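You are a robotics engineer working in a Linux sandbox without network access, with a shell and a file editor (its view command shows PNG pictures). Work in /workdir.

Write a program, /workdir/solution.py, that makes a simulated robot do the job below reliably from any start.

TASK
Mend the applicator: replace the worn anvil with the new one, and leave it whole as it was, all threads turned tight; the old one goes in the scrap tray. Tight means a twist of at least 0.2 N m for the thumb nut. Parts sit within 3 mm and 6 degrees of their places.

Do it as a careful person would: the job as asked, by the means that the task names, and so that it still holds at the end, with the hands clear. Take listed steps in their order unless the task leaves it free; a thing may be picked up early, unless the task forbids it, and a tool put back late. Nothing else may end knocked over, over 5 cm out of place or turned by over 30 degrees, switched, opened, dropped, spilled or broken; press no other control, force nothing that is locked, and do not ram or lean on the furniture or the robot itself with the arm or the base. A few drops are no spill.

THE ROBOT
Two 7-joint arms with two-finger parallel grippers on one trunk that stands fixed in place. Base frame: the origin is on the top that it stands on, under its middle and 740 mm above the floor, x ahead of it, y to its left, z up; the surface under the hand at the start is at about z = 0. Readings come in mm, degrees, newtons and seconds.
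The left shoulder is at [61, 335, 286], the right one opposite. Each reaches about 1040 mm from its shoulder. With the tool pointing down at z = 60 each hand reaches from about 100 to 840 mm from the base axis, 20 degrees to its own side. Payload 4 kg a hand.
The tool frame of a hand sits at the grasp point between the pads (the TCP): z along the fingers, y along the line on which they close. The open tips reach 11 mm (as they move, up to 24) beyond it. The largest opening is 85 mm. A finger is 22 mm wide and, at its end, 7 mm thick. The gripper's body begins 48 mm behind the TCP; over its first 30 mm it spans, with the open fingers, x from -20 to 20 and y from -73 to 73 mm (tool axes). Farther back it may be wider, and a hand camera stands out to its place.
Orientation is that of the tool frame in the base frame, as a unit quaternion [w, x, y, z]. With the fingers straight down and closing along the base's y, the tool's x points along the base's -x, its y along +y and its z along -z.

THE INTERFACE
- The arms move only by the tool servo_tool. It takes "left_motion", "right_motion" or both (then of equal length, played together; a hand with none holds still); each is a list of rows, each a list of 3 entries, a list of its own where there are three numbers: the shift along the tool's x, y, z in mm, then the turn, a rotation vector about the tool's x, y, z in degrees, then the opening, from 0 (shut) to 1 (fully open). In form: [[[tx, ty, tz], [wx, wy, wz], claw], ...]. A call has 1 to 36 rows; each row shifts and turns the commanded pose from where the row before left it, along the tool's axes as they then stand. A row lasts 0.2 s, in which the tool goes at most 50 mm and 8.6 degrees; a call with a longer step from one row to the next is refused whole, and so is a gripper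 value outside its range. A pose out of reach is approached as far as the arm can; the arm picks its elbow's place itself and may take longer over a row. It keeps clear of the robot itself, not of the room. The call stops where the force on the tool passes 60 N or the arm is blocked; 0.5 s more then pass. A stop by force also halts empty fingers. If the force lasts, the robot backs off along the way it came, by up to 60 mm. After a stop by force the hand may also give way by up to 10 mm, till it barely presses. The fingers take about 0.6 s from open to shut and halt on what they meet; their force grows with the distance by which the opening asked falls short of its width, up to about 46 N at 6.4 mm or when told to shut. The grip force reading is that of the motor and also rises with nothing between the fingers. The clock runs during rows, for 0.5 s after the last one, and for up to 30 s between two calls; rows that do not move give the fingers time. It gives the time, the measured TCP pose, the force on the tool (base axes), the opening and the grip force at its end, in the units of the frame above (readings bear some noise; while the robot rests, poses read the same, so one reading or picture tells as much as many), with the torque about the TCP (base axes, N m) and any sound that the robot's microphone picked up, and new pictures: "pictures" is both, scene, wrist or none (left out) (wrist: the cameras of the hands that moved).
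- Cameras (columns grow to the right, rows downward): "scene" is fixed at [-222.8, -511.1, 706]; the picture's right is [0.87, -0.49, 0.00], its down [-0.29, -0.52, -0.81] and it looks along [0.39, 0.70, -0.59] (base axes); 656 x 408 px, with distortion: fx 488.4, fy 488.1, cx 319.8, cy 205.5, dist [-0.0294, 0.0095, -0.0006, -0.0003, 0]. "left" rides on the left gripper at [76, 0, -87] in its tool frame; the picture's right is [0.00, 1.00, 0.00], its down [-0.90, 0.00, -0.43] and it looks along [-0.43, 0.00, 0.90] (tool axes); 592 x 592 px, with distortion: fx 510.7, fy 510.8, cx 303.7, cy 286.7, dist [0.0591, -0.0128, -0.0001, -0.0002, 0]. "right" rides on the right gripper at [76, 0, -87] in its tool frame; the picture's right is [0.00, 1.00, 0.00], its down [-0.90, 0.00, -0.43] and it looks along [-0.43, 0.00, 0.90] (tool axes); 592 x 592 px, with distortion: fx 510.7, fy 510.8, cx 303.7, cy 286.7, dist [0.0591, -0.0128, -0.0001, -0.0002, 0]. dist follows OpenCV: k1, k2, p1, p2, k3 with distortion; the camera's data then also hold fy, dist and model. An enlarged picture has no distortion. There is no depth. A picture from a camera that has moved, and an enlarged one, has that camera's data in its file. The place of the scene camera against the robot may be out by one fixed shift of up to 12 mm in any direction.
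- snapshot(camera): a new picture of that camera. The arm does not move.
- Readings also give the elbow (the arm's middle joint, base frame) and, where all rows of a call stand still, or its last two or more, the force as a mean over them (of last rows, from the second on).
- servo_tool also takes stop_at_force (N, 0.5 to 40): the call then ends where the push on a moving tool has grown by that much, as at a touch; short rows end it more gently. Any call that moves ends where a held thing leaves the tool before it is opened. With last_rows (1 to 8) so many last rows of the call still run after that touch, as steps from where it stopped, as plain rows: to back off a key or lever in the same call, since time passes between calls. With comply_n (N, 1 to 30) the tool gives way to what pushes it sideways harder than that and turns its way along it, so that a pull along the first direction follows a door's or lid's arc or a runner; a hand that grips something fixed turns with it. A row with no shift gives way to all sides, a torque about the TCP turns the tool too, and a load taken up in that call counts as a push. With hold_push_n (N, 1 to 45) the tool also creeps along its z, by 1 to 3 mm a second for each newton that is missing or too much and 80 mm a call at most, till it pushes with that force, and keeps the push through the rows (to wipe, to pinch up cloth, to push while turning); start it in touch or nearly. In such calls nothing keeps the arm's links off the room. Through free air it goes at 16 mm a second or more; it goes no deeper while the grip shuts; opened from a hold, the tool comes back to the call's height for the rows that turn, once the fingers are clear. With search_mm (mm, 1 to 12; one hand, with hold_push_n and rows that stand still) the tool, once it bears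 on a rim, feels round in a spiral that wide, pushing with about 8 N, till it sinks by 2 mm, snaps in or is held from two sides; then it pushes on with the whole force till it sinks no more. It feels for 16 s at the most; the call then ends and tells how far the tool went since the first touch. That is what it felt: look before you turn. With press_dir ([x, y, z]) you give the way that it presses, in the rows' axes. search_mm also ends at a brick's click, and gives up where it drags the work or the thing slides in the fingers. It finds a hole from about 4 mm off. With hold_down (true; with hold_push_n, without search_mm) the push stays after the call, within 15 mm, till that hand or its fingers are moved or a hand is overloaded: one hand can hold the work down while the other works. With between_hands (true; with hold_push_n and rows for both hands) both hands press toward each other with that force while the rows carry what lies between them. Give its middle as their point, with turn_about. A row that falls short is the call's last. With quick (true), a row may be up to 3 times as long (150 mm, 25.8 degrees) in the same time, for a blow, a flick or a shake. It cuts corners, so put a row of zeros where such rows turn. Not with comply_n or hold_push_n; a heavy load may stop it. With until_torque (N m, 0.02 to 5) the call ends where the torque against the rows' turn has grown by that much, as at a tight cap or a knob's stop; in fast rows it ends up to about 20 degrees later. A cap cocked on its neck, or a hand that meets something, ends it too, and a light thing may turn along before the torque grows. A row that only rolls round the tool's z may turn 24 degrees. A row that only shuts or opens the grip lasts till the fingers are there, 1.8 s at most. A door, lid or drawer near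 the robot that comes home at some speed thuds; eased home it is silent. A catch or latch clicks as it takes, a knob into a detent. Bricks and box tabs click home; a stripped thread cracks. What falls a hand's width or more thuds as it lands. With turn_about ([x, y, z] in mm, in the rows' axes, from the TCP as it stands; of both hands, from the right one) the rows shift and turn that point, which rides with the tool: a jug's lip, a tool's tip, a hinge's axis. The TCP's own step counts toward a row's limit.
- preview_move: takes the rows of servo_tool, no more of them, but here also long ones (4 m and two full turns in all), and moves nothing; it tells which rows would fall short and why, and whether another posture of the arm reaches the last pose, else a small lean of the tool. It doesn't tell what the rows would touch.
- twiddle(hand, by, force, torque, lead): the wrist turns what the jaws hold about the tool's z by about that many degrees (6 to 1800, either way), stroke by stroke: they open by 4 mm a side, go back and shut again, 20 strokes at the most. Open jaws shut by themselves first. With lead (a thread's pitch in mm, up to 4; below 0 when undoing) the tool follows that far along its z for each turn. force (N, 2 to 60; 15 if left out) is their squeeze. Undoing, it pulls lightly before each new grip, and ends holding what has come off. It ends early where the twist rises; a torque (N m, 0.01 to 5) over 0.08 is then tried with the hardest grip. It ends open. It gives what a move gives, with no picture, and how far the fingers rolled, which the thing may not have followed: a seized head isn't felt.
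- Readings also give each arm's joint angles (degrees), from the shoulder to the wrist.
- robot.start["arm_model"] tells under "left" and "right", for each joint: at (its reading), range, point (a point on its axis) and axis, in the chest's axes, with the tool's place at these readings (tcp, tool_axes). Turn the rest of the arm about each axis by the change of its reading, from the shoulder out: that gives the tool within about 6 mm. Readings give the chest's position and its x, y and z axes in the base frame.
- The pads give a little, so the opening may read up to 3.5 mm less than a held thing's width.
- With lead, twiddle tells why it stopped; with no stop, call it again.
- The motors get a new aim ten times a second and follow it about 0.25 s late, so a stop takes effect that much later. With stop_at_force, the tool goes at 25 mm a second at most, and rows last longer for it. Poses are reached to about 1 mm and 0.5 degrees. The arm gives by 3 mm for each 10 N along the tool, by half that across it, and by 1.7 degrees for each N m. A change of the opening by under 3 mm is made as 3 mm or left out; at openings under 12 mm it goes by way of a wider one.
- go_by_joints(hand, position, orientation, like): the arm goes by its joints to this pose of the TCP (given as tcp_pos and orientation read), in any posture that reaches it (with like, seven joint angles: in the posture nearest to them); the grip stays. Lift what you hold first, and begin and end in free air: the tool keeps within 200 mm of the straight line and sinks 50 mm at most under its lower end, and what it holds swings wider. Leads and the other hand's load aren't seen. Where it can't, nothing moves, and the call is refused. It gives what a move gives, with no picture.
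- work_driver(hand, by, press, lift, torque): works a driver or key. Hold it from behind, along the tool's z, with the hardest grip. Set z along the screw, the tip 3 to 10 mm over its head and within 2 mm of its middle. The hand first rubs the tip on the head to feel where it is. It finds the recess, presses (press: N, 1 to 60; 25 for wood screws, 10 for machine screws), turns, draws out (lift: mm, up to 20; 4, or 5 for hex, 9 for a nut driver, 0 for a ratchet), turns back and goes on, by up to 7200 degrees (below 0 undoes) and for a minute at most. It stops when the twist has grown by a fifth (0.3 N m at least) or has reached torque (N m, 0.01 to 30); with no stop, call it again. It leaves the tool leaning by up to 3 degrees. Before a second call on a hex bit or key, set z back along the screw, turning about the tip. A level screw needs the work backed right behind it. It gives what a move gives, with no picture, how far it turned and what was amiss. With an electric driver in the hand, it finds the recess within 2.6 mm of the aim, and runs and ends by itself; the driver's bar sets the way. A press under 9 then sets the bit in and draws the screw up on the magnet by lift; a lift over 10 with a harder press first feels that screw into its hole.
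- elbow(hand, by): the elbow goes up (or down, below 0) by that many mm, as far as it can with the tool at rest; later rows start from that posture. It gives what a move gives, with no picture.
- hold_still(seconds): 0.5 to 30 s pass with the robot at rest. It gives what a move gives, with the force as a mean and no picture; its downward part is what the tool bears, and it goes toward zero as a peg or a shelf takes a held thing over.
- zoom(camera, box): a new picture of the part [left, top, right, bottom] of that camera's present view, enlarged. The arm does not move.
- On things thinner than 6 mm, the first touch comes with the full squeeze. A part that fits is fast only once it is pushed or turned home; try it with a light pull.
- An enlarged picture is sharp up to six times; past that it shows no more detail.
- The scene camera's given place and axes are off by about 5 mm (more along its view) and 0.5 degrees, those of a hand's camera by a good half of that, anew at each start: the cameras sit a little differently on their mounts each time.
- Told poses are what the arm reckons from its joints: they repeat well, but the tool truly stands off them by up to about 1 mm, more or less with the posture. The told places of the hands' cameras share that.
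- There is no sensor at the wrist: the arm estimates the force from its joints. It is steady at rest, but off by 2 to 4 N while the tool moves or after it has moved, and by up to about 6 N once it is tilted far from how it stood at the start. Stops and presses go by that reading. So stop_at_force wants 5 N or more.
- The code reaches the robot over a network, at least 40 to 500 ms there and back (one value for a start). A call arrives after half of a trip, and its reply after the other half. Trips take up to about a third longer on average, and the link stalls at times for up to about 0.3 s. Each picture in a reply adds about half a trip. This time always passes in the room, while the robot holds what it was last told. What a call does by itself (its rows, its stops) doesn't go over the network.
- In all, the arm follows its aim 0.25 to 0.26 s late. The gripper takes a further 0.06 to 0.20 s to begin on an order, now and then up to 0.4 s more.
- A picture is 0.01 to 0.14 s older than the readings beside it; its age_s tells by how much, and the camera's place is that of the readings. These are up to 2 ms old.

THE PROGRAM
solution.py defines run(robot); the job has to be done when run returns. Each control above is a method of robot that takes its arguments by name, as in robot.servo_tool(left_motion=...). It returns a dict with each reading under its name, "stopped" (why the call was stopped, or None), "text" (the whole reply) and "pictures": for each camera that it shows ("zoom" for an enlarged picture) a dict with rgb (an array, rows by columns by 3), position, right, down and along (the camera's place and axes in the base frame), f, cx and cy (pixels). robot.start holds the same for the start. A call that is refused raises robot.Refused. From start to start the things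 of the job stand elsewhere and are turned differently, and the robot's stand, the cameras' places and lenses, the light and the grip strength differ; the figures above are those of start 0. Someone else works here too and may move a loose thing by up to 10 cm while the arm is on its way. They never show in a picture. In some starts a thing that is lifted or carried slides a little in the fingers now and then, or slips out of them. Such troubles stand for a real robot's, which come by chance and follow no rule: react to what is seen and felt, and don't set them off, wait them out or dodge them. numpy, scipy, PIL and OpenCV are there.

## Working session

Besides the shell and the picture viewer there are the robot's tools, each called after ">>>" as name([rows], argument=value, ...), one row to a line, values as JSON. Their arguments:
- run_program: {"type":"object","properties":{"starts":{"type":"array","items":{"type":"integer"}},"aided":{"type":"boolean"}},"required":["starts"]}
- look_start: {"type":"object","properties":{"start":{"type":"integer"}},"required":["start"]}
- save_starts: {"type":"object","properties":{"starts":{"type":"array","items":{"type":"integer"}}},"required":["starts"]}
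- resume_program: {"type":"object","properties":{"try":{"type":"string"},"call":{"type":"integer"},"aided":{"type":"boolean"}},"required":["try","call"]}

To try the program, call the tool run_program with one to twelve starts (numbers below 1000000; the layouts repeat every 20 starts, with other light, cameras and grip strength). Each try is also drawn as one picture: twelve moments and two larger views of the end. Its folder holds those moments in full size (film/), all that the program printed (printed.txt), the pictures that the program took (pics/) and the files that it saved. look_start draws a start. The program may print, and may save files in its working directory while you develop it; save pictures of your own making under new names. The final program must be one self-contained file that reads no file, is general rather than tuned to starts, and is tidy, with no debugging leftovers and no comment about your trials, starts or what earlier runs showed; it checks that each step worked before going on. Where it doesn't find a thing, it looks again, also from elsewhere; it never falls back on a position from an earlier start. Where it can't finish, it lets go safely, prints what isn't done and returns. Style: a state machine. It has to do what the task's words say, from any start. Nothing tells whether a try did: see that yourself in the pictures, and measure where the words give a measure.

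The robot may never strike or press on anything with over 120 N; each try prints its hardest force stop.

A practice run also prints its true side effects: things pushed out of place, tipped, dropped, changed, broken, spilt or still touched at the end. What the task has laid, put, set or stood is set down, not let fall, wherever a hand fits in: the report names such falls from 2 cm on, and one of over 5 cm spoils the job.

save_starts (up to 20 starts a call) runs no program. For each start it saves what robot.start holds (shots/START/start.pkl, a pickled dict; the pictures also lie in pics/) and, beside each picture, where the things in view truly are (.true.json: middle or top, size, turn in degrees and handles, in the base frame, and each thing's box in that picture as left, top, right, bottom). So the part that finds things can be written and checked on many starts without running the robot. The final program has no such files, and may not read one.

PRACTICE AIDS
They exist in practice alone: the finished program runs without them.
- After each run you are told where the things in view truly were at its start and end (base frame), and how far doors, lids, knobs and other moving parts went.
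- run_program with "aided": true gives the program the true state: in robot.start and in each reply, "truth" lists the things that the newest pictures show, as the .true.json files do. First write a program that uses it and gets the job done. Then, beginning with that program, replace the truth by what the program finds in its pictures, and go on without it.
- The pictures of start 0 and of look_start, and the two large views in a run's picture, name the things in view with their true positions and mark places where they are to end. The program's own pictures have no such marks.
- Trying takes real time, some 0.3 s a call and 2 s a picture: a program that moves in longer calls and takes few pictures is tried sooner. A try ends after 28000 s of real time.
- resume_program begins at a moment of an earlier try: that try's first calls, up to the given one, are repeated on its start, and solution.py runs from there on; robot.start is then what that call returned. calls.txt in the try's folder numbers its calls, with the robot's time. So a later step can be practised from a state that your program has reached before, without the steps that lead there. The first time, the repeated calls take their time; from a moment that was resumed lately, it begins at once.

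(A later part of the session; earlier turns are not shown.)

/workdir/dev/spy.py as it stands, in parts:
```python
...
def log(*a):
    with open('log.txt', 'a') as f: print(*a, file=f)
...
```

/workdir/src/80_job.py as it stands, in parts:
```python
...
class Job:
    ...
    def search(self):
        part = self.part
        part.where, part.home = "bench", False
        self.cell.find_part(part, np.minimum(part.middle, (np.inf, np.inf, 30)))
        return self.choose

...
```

>>> run_program(starts=[80,81,83,84,86,87,88,90,91,93,97,99], aided=true)

```text
start 80: the program ran to its end; ended at 544 s after 266 calls; force stops 0; side effects: none; picture: runs/023_start80/film.png
truly, at the start (base frame, mm): anvil keeper middle [168.0, 200.0, 45.0], turned -90.0 degrees; terminal guide middle [168.0, 200.0, 54.0], turned -90.0 degrees; applicator ram middle [197.0, 200.0, 92.0], turned -90.0 degrees; thumb nut middle [168.0, 254.0, 68.0], turned -90.0 degrees; thumb nut middle [168.0, 146.0, 68.0], turned -90.0 degrees; worn anvil middle [168.0, 200.0, 50.0], turned -90.0 degrees; scrap tray top [170.0, -120.0, 6.0], turned -90.0 degrees; leaflet middle [485.0, 89.0, 133.0], turned -81.0 degrees; applicator frame middle [190.0, 200.0, 53.0], turned -90.0 degrees; scrap tray middle [170.0, -120.0, 20.0], turned -90.0 degrees
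truly, at the end (base frame, mm): new anvil middle [56.0, 75.0, 22.0], turned -68.0 degrees; anvil keeper middle [168.0, 200.0, 45.0], turned -90.0 degrees; terminal guide middle [168.0, 200.0, 54.0], turned -90.0 degrees; applicator ram middle [375.0, -164.0, 32.0], turned -120.0 degrees; thumb nut middle [186.0, 174.0, 71.0], turned -20.0 degrees; worn anvil middle [168.0, 200.0, 50.0], turned -90.0 degrees; scrap tray top [170.0, -120.0, 6.0], turned -90.0 degrees; applicator frame middle [190.0, 200.0, 53.0], turned -90.0 degrees; leaflet middle [485.0, 89.0, 133.0], turned -81.0 degrees; scrap tray middle [170.0, -120.0, 20.0], turned -90.0 degrees
carry: dropped on purpose
carry: dropped on purpose
plan: no grasp of the far nut has room
plan: no grasp of the far nut has room
plan: no grasp of the far nut has room
plan: no grasp of the far nut has room
Not done: the worn anvil is not in the scrap tray; the new anvil is not fitted; the far nut is not fitted; the near nut is not fitted; the ram is not fitted.

start 81: the program ran to its end; ended at 2923 s after 1493 calls; force stops 0; side effects: none; picture: runs/023_start81/film.png
truly, at the start (base frame, mm): new anvil middle [193.0, 40.0, 22.0], turned -22.0 degrees; anvil keeper middle [168.0, 200.0, 45.0], turned -90.0 degrees; terminal guide middle [168.0, 200.0, 54.0], turned -90.0 degrees; applicator ram middle [197.0, 200.0, 92.0], turned -90.0 degrees; thumb nut middle [168.0, 146.0, 68.0], turned -90.0 degrees; worn anvil middle [168.0, 200.0, 50.0], turned -90.0 degrees; scrap tray top [170.0, -120.0, 6.0], turned -90.0 degrees; leaflet middle [449.0, 239.0, 133.0], turned -103.0 degrees; applicator frame middle [190.0, 200.0, 53.0], turned -90.0 degrees; scrap tray middle [170.0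, -120.0, 20.0], turned -90.0 degrees
truly, at the end (base frame, mm): new anvil middle [168.0, 201.0, 50.0], turned 91.0 degrees; anvil keeper middle [168.0, 200.0, 45.0], turned -90.0 degrees; terminal guide middle [167.0, 200.0, 54.0], turned -90.0 degrees; applicator ram middle [197.0, 201.0, 92.0], turned -91.0 degrees; thumb nut middle [168.0, 254.0, 68.0], turned 93.0 degrees; thumb nut middle [168.0, 146.0, 68.0], turned 59.0 degrees; worn anvil middle [165.0, -119.0, 28.0], turned -105.0 degrees; scrap tray top [171.0, -120.0, 6.0], turned -91.0 degrees; applicator frame middle [190.0, 200.0, 53.0], turned -90.0 degrees; scrap tray middle [171.0, -120.0, 20.0], turned -91.0 degrees; leaflet middle [452.0, 239.0, 133.0], turned -102.0 degrees
carry: dropped on purpose
carry: stopped in row 8 (right hand): the held thing left the tool; the commanded pose is now the measured one
carry: dropped on purpose
lift: stopped in row 6 (right hand): the held thing left the tool; the commanded pose is now the measured one
lift: stopped in row 6 (right hand): the held thing left the tool; the commanded pose is now the measured one
carry: dropped on purpose
lift: stopped in row 8 (right hand): the held thing left the tool; the commanded pose is now the measured one
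lift: the guide is held fast
lift: the fingers closed to 0 mm on the guide
carry: dropped on purpose
approach: the new anvil is not where it was
carry: stopped in row 6 (right hand): the held thing left the tool; the commanded pose is now the measured one
carry: dropped on purpose
carry: dropped on purpose
release: the keeper is not where it was put
lift: stopped in row 7 (right hand): the held thing left the tool; the commanded pose is now the measured one
carry: dropped on purpose
lift: the fingers closed to 0 mm on the guide
carry: dropped on purpose
lift: stopped in row 9 (right hand): the held thing left the tool; the commanded pose is now the measured one
carry: dropped on purpose
approach: the tool fell short by 6 mm and 1 degrees
carry: stopped in row 4 (right hand): the held thing left the tool; the commanded pose is now the measured one
Done: the new anvil is in, both nuts are tight and the worn anvil is in the scrap tray.

start 83: the program ran to its end; ended at 3947 s after 1414 calls; force stops 0; side effects: none; picture: runs/023_start83/film.png
truly, at the start (base frame, mm): new anvil middle [98.0, -27.0, 22.0], turned -104.0 degrees; anvil keeper middle [118.0, 150.0, 45.0], turned -90.0 degrees; terminal guide middle [118.0, 150.0, 54.0], turned -90.0 degrees; applicator ram middle [147.0, 150.0, 92.0], turned -90.0 degrees; thumb nut middle [118.0, 204.0, 68.0], turned -90.0 degrees; thumb nut middle [118.0, 96.0, 68.0], turned -90.0 degrees; worn anvil middle [118.0, 150.0, 50.0], turned -90.0 degrees; scrap tray top [120.0, -170.0, 6.0], turned -90.0 degrees; leaflet middle [348.0, 21.0, 133.0], turned -97.0 degrees; applicator frame middle [140.0, 150.0, 53.0], turned -90.0 degrees; scrap tray middle [120.0, -170.0, 20.0], turned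 -90.0 degrees
truly, at the end (base frame, mm): new anvil middle [98.0, -27.0, 22.0], turned -104.0 degrees; anvil keeper middle [118.0, 150.0, 45.0], turned -90.0 degrees; terminal guide middle [118.0, 150.0, 54.0], turned -90.0 degrees; applicator ram middle [131.0, -106.0, 35.0], turned 1.0 degrees; thumb nut middle [118.0, 204.0, 68.0], turned -90.0 degrees; thumb nut middle [118.0, 96.0, 68.0], turned -90.0 degrees; worn anvil middle [118.0, 150.0, 50.0], turned -90.0 degrees; scrap tray top [108.0, -212.0, 6.0], turned -99.0 degrees; scrap tray middle [108.0, -212.0, 20.0], turned -99.0 degrees; leaflet middle [348.0, 21.0, 133.0], turned -97.0 degrees; applicator frame middle [140.0, 150.0, 53.0], turned -90.0 degrees
carry: dropped on purpose
search: the ram is not to be found
plan: no grasp of the ram has room
search: the ram is not to be found
plan: no grasp of the ram has room
search: the ram is not to be found
plan: no grasp of the ram has room
search: the ram is not to be found
plan: no grasp of the ram has room
search: the ram is not to be found
plan: no grasp of the ram has room
search: the ram is not to be found
plan: no grasp of the ram has room
search: the ram is not to be found
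plan: no grasp of the ram has room
plan: no grasp of the ram has room
search: the ram is not to be found
plan: no grasp of the ram has room
search: the ram is not to be found
search: stopped in row 18 (right hand): the arm was blocked (upper arm on something outside); the commanded pose is now the measured one
plan: no grasp of the ram has room
search: the ram is not to be found
search: the ram is not to be found
search: the ram is not to be found
search: the ram is not to be found
Not done: the worn anvil is not in the scrap tray; the new anvil is not fitted; the ram is not fitted.

start 84: the program ran to its end; ended at 1790 s after 4356 calls; force stops 0; side effects: none; picture: runs/023_start84/film.png
truly, at the start (base frame, mm): new anvil middle [122.0, 26.0, 22.0], turned -82.0 degrees; anvil keeper middle [168.0, 200.0, 45.0], turned -90.0 degrees; terminal guide middle [168.0, 200.0, 54.0], turned -90.0 degrees; applicator ram middle [197.0, 200.0, 92.0], turned -90.0 degrees; thumb nut middle [168.0, 254.0, 68.0], turned -90.0 degrees; thumb nut middle [168.0, 146.0, 68.0], turned -90.0 degrees; worn anvil middle [168.0, 200.0, 50.0], turned -90.0 degrees; scrap tray top [170.0, -120.0, 6.0], turned -90.0 degrees; scrap tray middle [170.0, -120.0, 20.0], turned -90.0 degrees; leaflet middle [445.0, 296.0, 133.0], turned -95.0 degrees; applicator frame middle [190.0, 200.0, 53.0], turned -90.0 degrees
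truly, at the end (base frame, mm): new anvil middle [121.0, 26.0, 22.0], turned -79.0 degrees; anvil keeper middle [330.0, -270.0, 5.0], turned -60.0 degrees; terminal guide middle [464.0, -150.0, 4.0], turned -90.0 degrees; applicator ram middle [359.0, -183.0, 32.0], turned -121.0 degrees; thumb nut middle [359.0, -90.0, 11.0], turned -15.0 degrees; thumb nut middle [404.0, -135.0, 11.0], turned -64.0 degrees; worn anvil middle [404.0, -44.0, 22.0], turned 89.0 degrees; scrap tray top [170.0, -120.0, 6.0], turned -90.0 degrees; scrap tray middle [170.0, -120.0, 20.0], turned -90.0 degrees; applicator frame middle [190.0, 200.0, 53.0], turned -90.0 degrees; leaflet middle [445.0, 296.0, 133.0], turned -95.0 degrees
carry: dropped on purpose
carry: stopped in row 5 (right hand): the held thing left the tool; the commanded pose is now the measured one
carry: dropped on purpose
carry: dropped on purpose
plan: no grasp of the worn anvil has room
search: the worn anvil is not to be found
search: the worn anvil is not to be found
search: the worn anvil is not to be found
search: the worn anvil is not to be found
Not done: the worn anvil is not in the scrap tray; the new anvil is not fitted; the keeper is not fitted; the guide is not fitted; the far nut is not fitted; the near nut is not fitted; the ram is not fitted.

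start 86: the program ran to its end; ended at 1638 s after 863 calls; force stops 0; side effects: ap ram was dropped, not set down; ap worn was dropped, not set down; ap anvil was dropped, not set down; picture: runs/023_start86/film.png
truly, at the start (base frame, mm): new anvil middle [107.0, 6.0, 22.0], turned 17.0 degrees; anvil keeper middle [118.0, 150.0, 45.0], turned -90.0 degrees; terminal guide middle [118.0, 150.0, 54.0], turned -90.0 degrees; applicator ram middle [147.0, 150.0, 92.0], turned -90.0 degrees; thumb nut middle [118.0, 204.0, 68.0], turned -90.0 degrees; thumb nut middle [118.0, 96.0, 68.0], turned -90.0 degrees; worn anvil middle [118.0, 150.0, 50.0], turned -90.0 degrees; scrap tray top [120.0, -170.0, 6.0], turned -90.0 degrees; leaflet middle [444.0, 212.0, 133.0], turned -99.0 degrees; applicator frame middle [140.0, 150.0, 53.0], turned -90.0 degrees
truly, at the end (base frame, mm): new anvil middle [118.0, 150.0, 50.0], turned -90.0 degrees; anvil keeper middle [118.0, 151.0, 45.0], turned -90.0 degrees; terminal guide middle [117.0, 150.0, 54.0], turned -90.0 degrees; applicator ram middle [310.0, 72.0, 37.0], turned -99.0 degrees; thumb nut middle [118.0, 204.0, 68.0], turned 143.0 degrees; thumb nut middle [118.0, 96.0, 68.0], turned -102.0 degrees; worn anvil middle [151.0, -180.0, 13.0], turned 167.0 degrees; scrap tray top [119.0, -167.0, 6.0], turned -88.0 degrees; leaflet middle [451.0, 212.0, 133.0], turned -97.0 degrees; applicator frame middle [140.0, 150.0, 53.0], turned -90.0 degrees; scrap tray middle [119.0, -167.0, 20.0], turned -88.0 degrees
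carry: dropped on purpose
carry: dropped on purpose
carry: dropped on purpose
carry: dropped on purpose
carry: dropped on purpose
carry: dropped on purpose
carry: dropped on purpose
carry: dropped on purpose
plan: no grasp of the ram has room
plan: no grasp of the ram has room
plan: no grasp of the ram has room
plan: no grasp of the ram has room
Not done: the ram is not fitted.

start 87: the program ran to its end; ended at 591 s after 298 calls; force stops 0; side effects: none; picture: runs/023_start87/film.png
truly, at the start (base frame, mm): anvil keeper middle [68.0, 150.0, 45.0], turned -90.0 degrees; terminal guide middle [68.0, 150.0, 54.0], turned -90.0 degrees; applicator ram middle [97.0, 150.0, 92.0], turned -90.0 degrees; thumb nut middle [68.0, 204.0, 68.0], turned -90.0 degrees; thumb nut middle [68.0, 96.0, 68.0], turned -90.0 degrees; worn anvil middle [68.0, 150.0, 50.0], turned -90.0 degrees; scrap tray top [70.0, -170.0, 6.0], turned -90.0 degrees; leaflet middle [332.0, 264.0, 133.0], turned -76.0 degrees
truly, at the end (base frame, mm): new anvil middle [114.0, -35.0, 22.0], turned -109.0 degrees; anvil keeper middle [68.0, 150.0, 45.0], turned -90.0 degrees; terminal guide middle [121.0, 31.0, 24.0], turned -62.0 degrees; thumb nut middle [200.0, -64.0, 11.0], turned -18.0 degrees; worn anvil middle [68.0, 150.0, 50.0], turned -90.0 degrees; scrap tray top [70.0, -170.0, 6.0], turned -90.0 degrees; applicator frame middle [90.0, 150.0, 53.0], turned -90.0 degrees; scrap tray middle [70.0, -170.0, 20.0], turned -90.0 degrees; leaflet middle [332.0, 264.0, 133.0], turned -76.0 degrees
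carry: dropped on purpose
carry: dropped on purpose
plan: no grasp of the guide has room
plan: no grasp of the guide has room
plan: no grasp of the guide has room
plan: no grasp of the guide has room
Not done: the worn anvil is not in the scrap tray; the new anvil is not fitted; the guide is not fitted; the far nut is not fitted; the near nut is not fitted; the ram is not fitted.

start 88: the program ran to its end; ended at 1692 s after 636 calls; force stops 0; side effects: none; picture: runs/023_start88/film.png
truly, at the start (base frame, mm): anvil keeper middle [168.0, 200.0, 45.0], turned -90.0 degrees; terminal guide middle [168.0, 200.0, 54.0], turned -90.0 degrees; applicator ram middle [197.0, 200.0, 92.0], turned -90.0 degrees; thumb nut middle [168.0, 254.0, 68.0], turned -90.0 degrees; thumb nut middle [168.0, 146.0, 68.0], turned -90.0 degrees; worn anvil middle [168.0, 200.0, 50.0], turned -90.0 degrees; scrap tray top [170.0, -120.0, 6.0], turned -90.0 degrees; leaflet middle [413.0, 109.0, 133.0], turned -94.0 degrees; applicator frame middle [190.0, 200.0, 53.0], turned -90.0 degrees
truly, at the end (base frame, mm): anvil keeper middle [168.0, 200.0, 45.0], turned -90.0 degrees; terminal guide middle [168.0, 200.0, 54.0], turned -90.0 degrees; applicator ram middle [198.0, -67.0, 41.0], turned -5.0 degrees; thumb nut middle [168.0, 254.0, 68.0], turned -90.0 degrees; thumb nut middle [168.0, 146.0, 68.0], turned -90.0 degrees; worn anvil middle [168.0, 200.0, 50.0], turned -90.0 degrees; scrap tray top [191.0, -109.0, 6.0], turned -86.0 degrees; scrap tray middle [191.0, -109.0, 20.0], turned -86.0 degrees; applicator frame middle [190.0, 200.0, 53.0], turned -90.0 degrees; leaflet middle [413.0, 109.0, 133.0], turned -94.0 degrees
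carry: dropped on purpose
plan: no grasp of the ram has room
search: the ram is not to be found
plan: no grasp of the ram has room
search: the ram is not to be found
plan: no grasp of the ram has room
plan: no grasp of the ram has room
plan: no grasp of the ram has room
search: the ram is not to be found
search: the ram is not to be found
plan: no grasp of the ram has room
search: the ram is not to be found
search: the ram is not to be found
plan: no grasp of the ram has room
search: the ram is not to be found
plan: no grasp of the ram has room
search: the ram is not to be found
plan: no grasp of the ram has room
search: the ram is not to be found
plan: no grasp of the ram has room
plan: no grasp of the ram has room
plan: no grasp of the ram has room
plan: no grasp of the ram has room
Not done: the worn anvil is not in the scrap tray; the new anvil is not fitted; the ram is not fitted.

start 90: the program ran to its end; ended at 1327 s after 607 calls; force stops 0; side effects: none; picture: runs/023_start90/film.png
truly, at the start (base frame, mm): new anvil middle [10.0, 93.0, 22.0], turned -41.0 degrees; anvil keeper middle [118.0, 150.0, 45.0], turned -90.0 degrees; terminal guide middle [118.0, 150.0, 54.0], turned -90.0 degrees; applicator ram middle [147.0, 150.0, 92.0], turned -90.0 degrees; thumb nut middle [118.0, 204.0, 68.0], turned -90.0 degrees; thumb nut middle [118.0, 96.0, 68.0], turned -90.0 degrees; worn anvil middle [118.0, 150.0, 50.0], turned -90.0 degrees; scrap tray top [120.0, -170.0, 6.0], turned -90.0 degrees; leaflet middle [341.0, 279.0, 133.0], turned -93.0 degrees; applicator frame middle [140.0, 150.0, 53.0], turned -90.0 degrees; scrap tray middle [120.0, -170.0, 20.0], turned -90.0 degrees
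truly, at the end (base frame, mm): new anvil middle [128.0, 144.0, 55.0], turned 82.0 degrees; anvil keeper middle [466.0, -209.0, 5.0], turned -105.0 degrees; terminal guide middle [264.0, -58.0, 4.0], turned -113.0 degrees; applicator ram middle [375.0, -163.0, 32.0], turned -120.0 degrees; thumb nut middle [346.0, -224.0, 11.0], turned -74.0 degrees; thumb nut middle [419.0, -75.0, 11.0], turned -57.0 degrees; worn anvil middle [120.0, -144.0, 28.0], turned 150.0 degrees; scrap tray top [120.0, -170.0, 6.0], turned -90.0 degrees; applicator frame middle [140.0, 150.0, 53.0], turned -90.0 degrees; scrap tray middle [120.0, -170.0, 20.0], turned -90.0 degrees; leaflet middle [341.0, 279.0, 133.0], turned -93.0 degrees
carry: dropped on purpose
carry: dropped on purpose
carry: dropped on purpose
carry: dropped on purpose
search: the new anvil is not to be found
search: the new anvil is not to be found
search: the new anvil is not to be found
search: the new anvil is not to be found
Not done: the new anvil is not fitted; the keeper is not fitted; the guide is not fitted; the far nut is not fitted; the near nut is not fitted; the ram is not fitted.

start 91: the program ran to its end; ended at 882 s after 446 calls; force stops 0; side effects: ap keeper is still touched; picture: runs/023_start91/film.png
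truly, at the start (base frame, mm): new anvil middle [73.0, 79.0, 22.0], turned -69.0 degrees; anvil keeper middle [168.0, 150.0, 45.0], turned -90.0 degrees; terminal guide middle [168.0, 150.0, 54.0], turned -90.0 degrees; applicator ram middle [197.0, 150.0, 92.0], turned -90.0 degrees; thumb nut middle [168.0, 204.0, 68.0], turned -90.0 degrees; thumb nut middle [168.0, 96.0, 68.0], turned -90.0 degrees; worn anvil middle [168.0, 150.0, 50.0], turned -90.0 degrees; scrap tray top [170.0, -170.0, 6.0], turned -90.0 degrees; leaflet middle [393.0, 187.0, 133.0], turned -93.0 degrees; applicator frame middle [190.0, 150.0, 53.0], turned -90.0 degrees; scrap tray middle [170.0, -170.0, 20.0], turned -90.0 degrees
truly, at the end (base frame, mm): new anvil middle [168.0, 150.0, 50.0], turned -89.0 degrees; anvil keeper middle [309.0, -113.0, 67.0], turned -118.0 degrees; terminal guide middle [505.0, -164.0, 4.0], turned -90.0 degrees; applicator ram middle [358.0, -193.0, 32.0], turned 179.0 degrees; thumb nut middle [338.0, -126.0, 11.0], turned -16.0 degrees; thumb nut middle [434.0, -165.0, 11.0], turned -65.0 degrees; worn anvil middle [171.0, -156.0, 28.0], turned 121.0 degrees; scrap tray top [168.0, -170.0, 6.0], turned -89.0 degrees; scrap tray middle [168.0, -170.0, 20.0], turned -89.0 degrees; applicator frame middle [190.0, 150.0, 53.0], turned -90.0 degrees; leaflet middle [393.0, 187.0, 133.0], turned -93.0 degrees
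carry: dropped on purpose
carry: dropped on purpose
carry: dropped on purpose
lift: the fingers closed to 0 mm on the guide
carry: dropped on purpose
carry: dropped on purpose
carry: the hand cannot bring the keeper to the bench
carry: the hand cannot bring the keeper to the bench
carry: the hand cannot bring the keeper to the bench
carry: the hand cannot bring the keeper to the bench
Not done: the keeper is not fitted; the guide is not fitted; the far nut is not fitted; the near nut is not fitted; the ram is not fitted.

start 93: the program ran to its end; ended at 120 s after 74 calls; force stops 0; side effects: none; picture: runs/023_start93/film.png
truly, at the start (base frame, mm): new anvil middle [38.0, 177.0, 22.0], turned 73.0 degrees; anvil keeper middle [118.0, 150.0, 45.0], turned -90.0 degrees; terminal guide middle [118.0, 150.0, 54.0], turned -90.0 degrees; applicator ram middle [147.0, 150.0, 92.0], turned -90.0 degrees; thumb nut middle [118.0, 204.0, 68.0], turned -90.0 degrees; thumb nut middle [118.0, 96.0, 68.0], turned -90.0 degrees; scrap tray top [120.0, -170.0, 6.0], turned -90.0 degrees; leaflet middle [390.0, 65.0, 133.0], turned -104.0 degrees
truly, at the end (base frame, mm): new anvil middle [38.0, 177.0, 22.0], turned 73.0 degrees; anvil keeper middle [118.0, 150.0, 45.0], turned -90.0 degrees; terminal guide middle [118.0, 150.0, 54.0], turned -90.0 degrees; applicator ram middle [41.0, 63.0, 41.0], turned -107.0 degrees; thumb nut middle [118.0, 204.0, 68.0], turned -90.0 degrees; thumb nut middle [118.0, 96.0, 68.0], turned -90.0 degrees; worn anvil middle [118.0, 150.0, 50.0], turned -90.0 degrees; scrap tray top [120.0, -170.0, 6.0], turned -90.0 degrees; leaflet middle [416.0, 65.0, 133.0], turned -99.0 degrees; applicator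 frame middle [140.0, 150.0, 53.0], turned -90.0 degrees; scrap tray middle [120.0, -170.0, 20.0], turned -90.0 degrees
carry: dropped on purpose
search: the ram is not to be found
search: the ram is not to be found
search: the ram is not to be found
search: the ram is not to be found
Not done: the worn anvil is not in the scrap tray; the new anvil is not fitted; the ram is not fitted.

start 97: the program ran to its end; ended at 392 s after 195 calls; force stops 0; side effects: none; picture: runs/023_start97/film.png
truly, at the start (base frame, mm): new anvil middle [98.0, 9.0, 22.0], turned 136.0 degrees; anvil keeper middle [118.0, 150.0, 45.0], turned -90.0 degrees; terminal guide middle [118.0, 150.0, 54.0], turned -90.0 degrees; applicator ram middle [147.0, 150.0, 92.0], turned -90.0 degrees; thumb nut middle [118.0, 204.0, 68.0], turned -90.0 degrees; thumb nut middle [118.0, 96.0, 68.0], turned -90.0 degrees; worn anvil middle [118.0, 150.0, 50.0], turned -90.0 degrees; scrap tray top [120.0, -170.0, 6.0], turned -90.0 degrees; leaflet middle [336.0, 191.0, 133.0], turned -85.0 degrees
truly, at the end (base frame, mm): new anvil middle [98.0, 9.0, 22.0], turned 136.0 degrees; anvil keeper middle [118.0, 150.0, 45.0], turned -90.0 degrees; terminal guide middle [118.0, 150.0, 54.0], turned -90.0 degrees; applicator ram middle [248.0, -127.0, 32.0], turned -121.0 degrees; thumb nut middle [118.0, 204.0, 68.0], turned -90.0 degrees; thumb nut middle [124.0, 19.0, 13.0], turned -166.0 degrees; worn anvil middle [118.0, 150.0, 50.0], turned -90.0 degrees; scrap tray top [120.0, -170.0, 6.0], turned -90.0 degrees; applicator frame middle [140.0, 150.0, 53.0], turned -90.0 degrees; scrap tray middle [120.0, -170.0, 20.0], turned -90.0 degrees; leaflet middle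 [336.0, 191.0, 133.0], turned -85.0 degrees
carry: dropped on purpose
carry: dropped on purpose
plan: no grasp of the near nut has room
plan: no grasp of the near nut has room
plan: no grasp of the near nut has room
plan: no grasp of the near nut has room
Not done: the worn anvil is not in the scrap tray; the new anvil is not fitted; the near nut is not fitted; the ram is not fitted.

start 99: the program ran to its end; ended at 1449 s after 944 calls; force stops 0; side effects: ap worn was dropped, not set down; ap ram was dropped, not set down; ap guide was dropped, not set down; ap keeper was dropped, not set down; picture: runs/023_start99/film.png
truly, at the start (base frame, mm): anvil keeper middle [168.0, 200.0, 45.0], turned -90.0 degrees; terminal guide middle [168.0, 200.0, 54.0], turned -90.0 degrees; applicator ram middle [197.0, 200.0, 92.0], turned -90.0 degrees; thumb nut middle [168.0, 254.0, 68.0], turned -90.0 degrees; thumb nut middle [168.0, 146.0, 68.0], turned -90.0 degrees; worn anvil middle [168.0, 200.0, 50.0], turned -90.0 degrees; scrap tray top [170.0, -120.0, 6.0], turned -90.0 degrees; leaflet middle [384.0, 86.0, 133.0], turned -94.0 degrees; scrap tray middle [170.0, -120.0, 20.0], turned -90.0 degrees; applicator frame middle [190.0, 200.0, 53.0], turned -90.0 degrees
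truly, at the end (base frame, mm): new anvil middle [168.0, 200.0, 50.0], turned -90.0 degrees; anvil keeper middle [168.0, 200.0, 45.0], turned 90.0 degrees; terminal guide middle [168.0, 200.0, 54.0], turned -90.0 degrees; applicator ram middle [343.0, -300.0, 32.0], turned -179.0 degrees; thumb nut middle [249.0, -182.0, 13.0], turned 22.0 degrees; thumb nut middle [556.0, -226.0, 11.0], turned -56.0 degrees; worn anvil middle [148.0, -65.0, 13.0], turned -79.0 degrees; scrap tray top [159.0, -113.0, 6.0], turned -76.0 degrees; scrap tray middle [159.0, -113.0, 20.0], turned -76.0 degrees; leaflet middle [392.0, 88.0, 133.0], turned -92.0 degrees
carry: dropped on purpose
carry: dropped on purpose
unscrew: the far nut does not come off
carry: dropped on purpose
carry: dropped on purpose
carry: dropped on purpose
carry: dropped on purpose
lift: stopped in row 3 (right hand): the held thing left the tool; the commanded pose is now the measured one
lift: the fingers closed to 0 mm on the keeper
recover: stopped in row 4 (right hand): the held thing left the tool; the commanded pose is now the measured one
lift: the fingers closed to 0 mm on the keeper
recover: stopped in row 4 (right hand): the held thing left the tool; the commanded pose is now the measured one
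lift: the fingers closed to 0 mm on the keeper
recover: stopped in row 4 (right hand): the held thing left the tool; the commanded pose is now the measured one
carry: dropped on purpose
carry: dropped on purpose
plan: no grasp of the far nut has room
plan: no grasp of the far nut has room
plan: no grasp of the far nut has room
plan: no grasp of the far nut has room
Not done: the far nut is not fitted; the near nut is not fitted; the ram is not fitted.
```

```bash
cd /workdir; for d in runs/015_start45 runs/016_start55 runs/02[023]*; do python - "$d" <<'E'
import sys,re,numpy as np
d=sys.argv[1]
L=open(d+'/log.txt').read().split('\n')
st='';g=None
for i,l in enumerate(L):
    if l.startswith('== '):
        st=l
        if l.startswith('== lift'): g=None
    m=re.search(r'#(\d+) t(\d+) (\S+) .*?\[([^\]]*)\]',l)
    if m and g is None and st.startswith('== lift'): g=(int(m[2]),np.array(m[4].split()[:3],float))
    if m and 'left the tool' in l and not any('DROP' in x for x in L[i:i+4]) and st.split()[1] in('lift','carry','insert','set_down') and g:
        p=np.array(m[4].split()[:3],float)-g[1]
        print(d[5:].replace('_start',':'),st[3:st.index('(')].replace(' -> ','>'),'dt',int(m[2])-g[0],'dxy %.0f dz %.0f'%(np.hypot(*p[:2]),p[2]),end=' | ')
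E
done; echo; cd dev; export OMP_NUM_THREADS=1; last(){ ls ../runs/023_start$1/v*.pkl | tail -${2:-1} | head -1 | sed -E 's/.*v0*([0-9]+).pkl/\1/'; }; python rp.py 023_start80 $(last 80)r 023_start86 $(last 86)r 023_start87 $(last 87)r 023_start88 $(last 88)r 023_start91 $(last 91)r 023_start97 $(last 97)r 023_start99 $(last 99)r 023_start90 $(last 90 8)r
```

```text
015:45 carry near nut>bench  dt 7 dxy 48 dz 96 | 016:55 carry far nut>bench  dt 8 dxy 6 dz 101 | 020:43 carry worn anvil>tray  dt 6 dxy 173 dz 90 | 020:59 carry guide>bench  dt 5 dxy 19 dz 69 | 020:59 carry guide>seat  dt 5 dxy 16 dz 120 | 020:59 lift far nut>seat  dt 3 dxy 0 dz 45 | 022:62 lift guide>bench  dt 2 dxy 1 dz 23 | 022:66 carry ram>bench  dt 5 dxy 154 dz 81 | 022:66 lift ram>bench  dt 2 dxy 23 dz 39 | 022:76 carry far nut>bench  dt 4 dxy 242 dz 94 | 023:81 carry ram>bench  dt 7 dxy 23 dz 85 | 023:81 lift guide>bench  dt 2 dxy 0 dz 24 | 023:81 lift guide>bench  dt 2 dxy 0 dz 28 | 023:81 lift guide>bench  dt 2 dxy 18 dz 36 | 023:81 carry new anvil>bench  dt 7 dxy 128 dz 80 | 023:81 lift guide>seat  dt 2 dxy 1 dz 31 | 023:81 lift ram>seat  dt 3 dxy 23 dz 38 | 023:81 carry ram>seat  dt 6 dxy 81 dz 124 | 023:84 carry ram>bench  dt 5 dxy 18 dz 78 | 023:99 lift keeper>bench  dt 1 dxy 1 dz 6 | 
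```

View /workdir/pics/m.png

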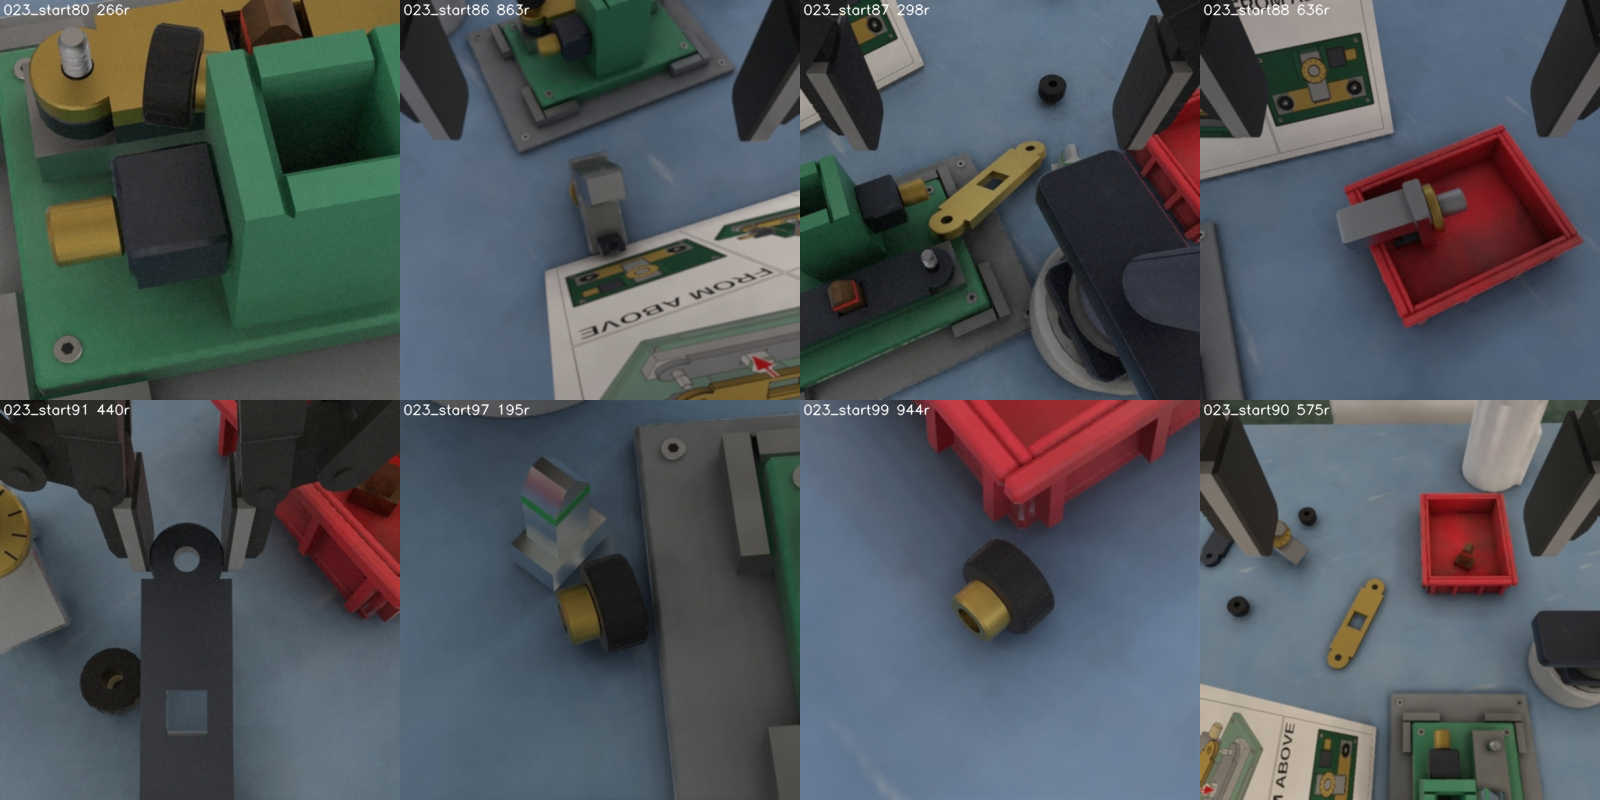

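```bash
cd /workdir; ls; ls src dev runs | head -120; wc -l src/*.py
```

```text
dev
pics
runs
shots
solution.py
src
start0
dev:
b1.py
b2.py
b3.py
b4.py
b5.py
base.py
bundle.py
c1.py
c2.py
c3.py
c4.py
d2.py
d3.py
d4.py
d5.py
dbg.py
dims.json
dims.py
dims_new.json
e1.py
e2.py
ed.py
g2.py
g3.py
h1.py
layouts.py
lg.sh
lib.py
mk.py
mkres.py
mont.py
n1.py
n2.py
n3.py
p1.py
p2.py
p3.py
p4.py
p5.py
rp.py
slides.py
sm.py
spy.py
tints.pkl
tri.py
x_drop.py
x_tight.py
x_torque.py

runs:
002_start0
003_start0
004_start0
005_start0
006_start0
006_start7
007_start0
008_start0
009_start20
009_start21
009_start22
009_start23
009_start24
009_start25
009_start26
009_start27
009_start28
009_start29
009_start30
009_start31
010_start32
010_start33
010_start34
010_start35
010_start36
010_start37
010_start38
010_start39
011_start0
012_start0
012_start10
012_start11
012_start14
012_start17
012_start5
012_start6
013_start1
013_start7
014_start1
014_start17
014_start5
014_start7
015_start41
015_start42
015_start44
015_start45
015_start47
015_start48
015_start52
015_start57
016_start42
016_start43
016_start45
016_start46
016_start47
016_start55
016_start56
016_start59
017_start55
018_start55
019_start55
020_start40
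020_start42
020_start43
020_start45
020_start46
020_start47
020_start50
020_start53
    7 src/00_head.py
  194 src/10_geometry.py
  248 src/20_pictures.py
   94 src/30_shapes.py
  170 src/40_search.py
  198 src/50_arm.py
  209 src/60_planning.py
  343 src/70_cell.py
  302 src/80_job.py
 1765 total
```

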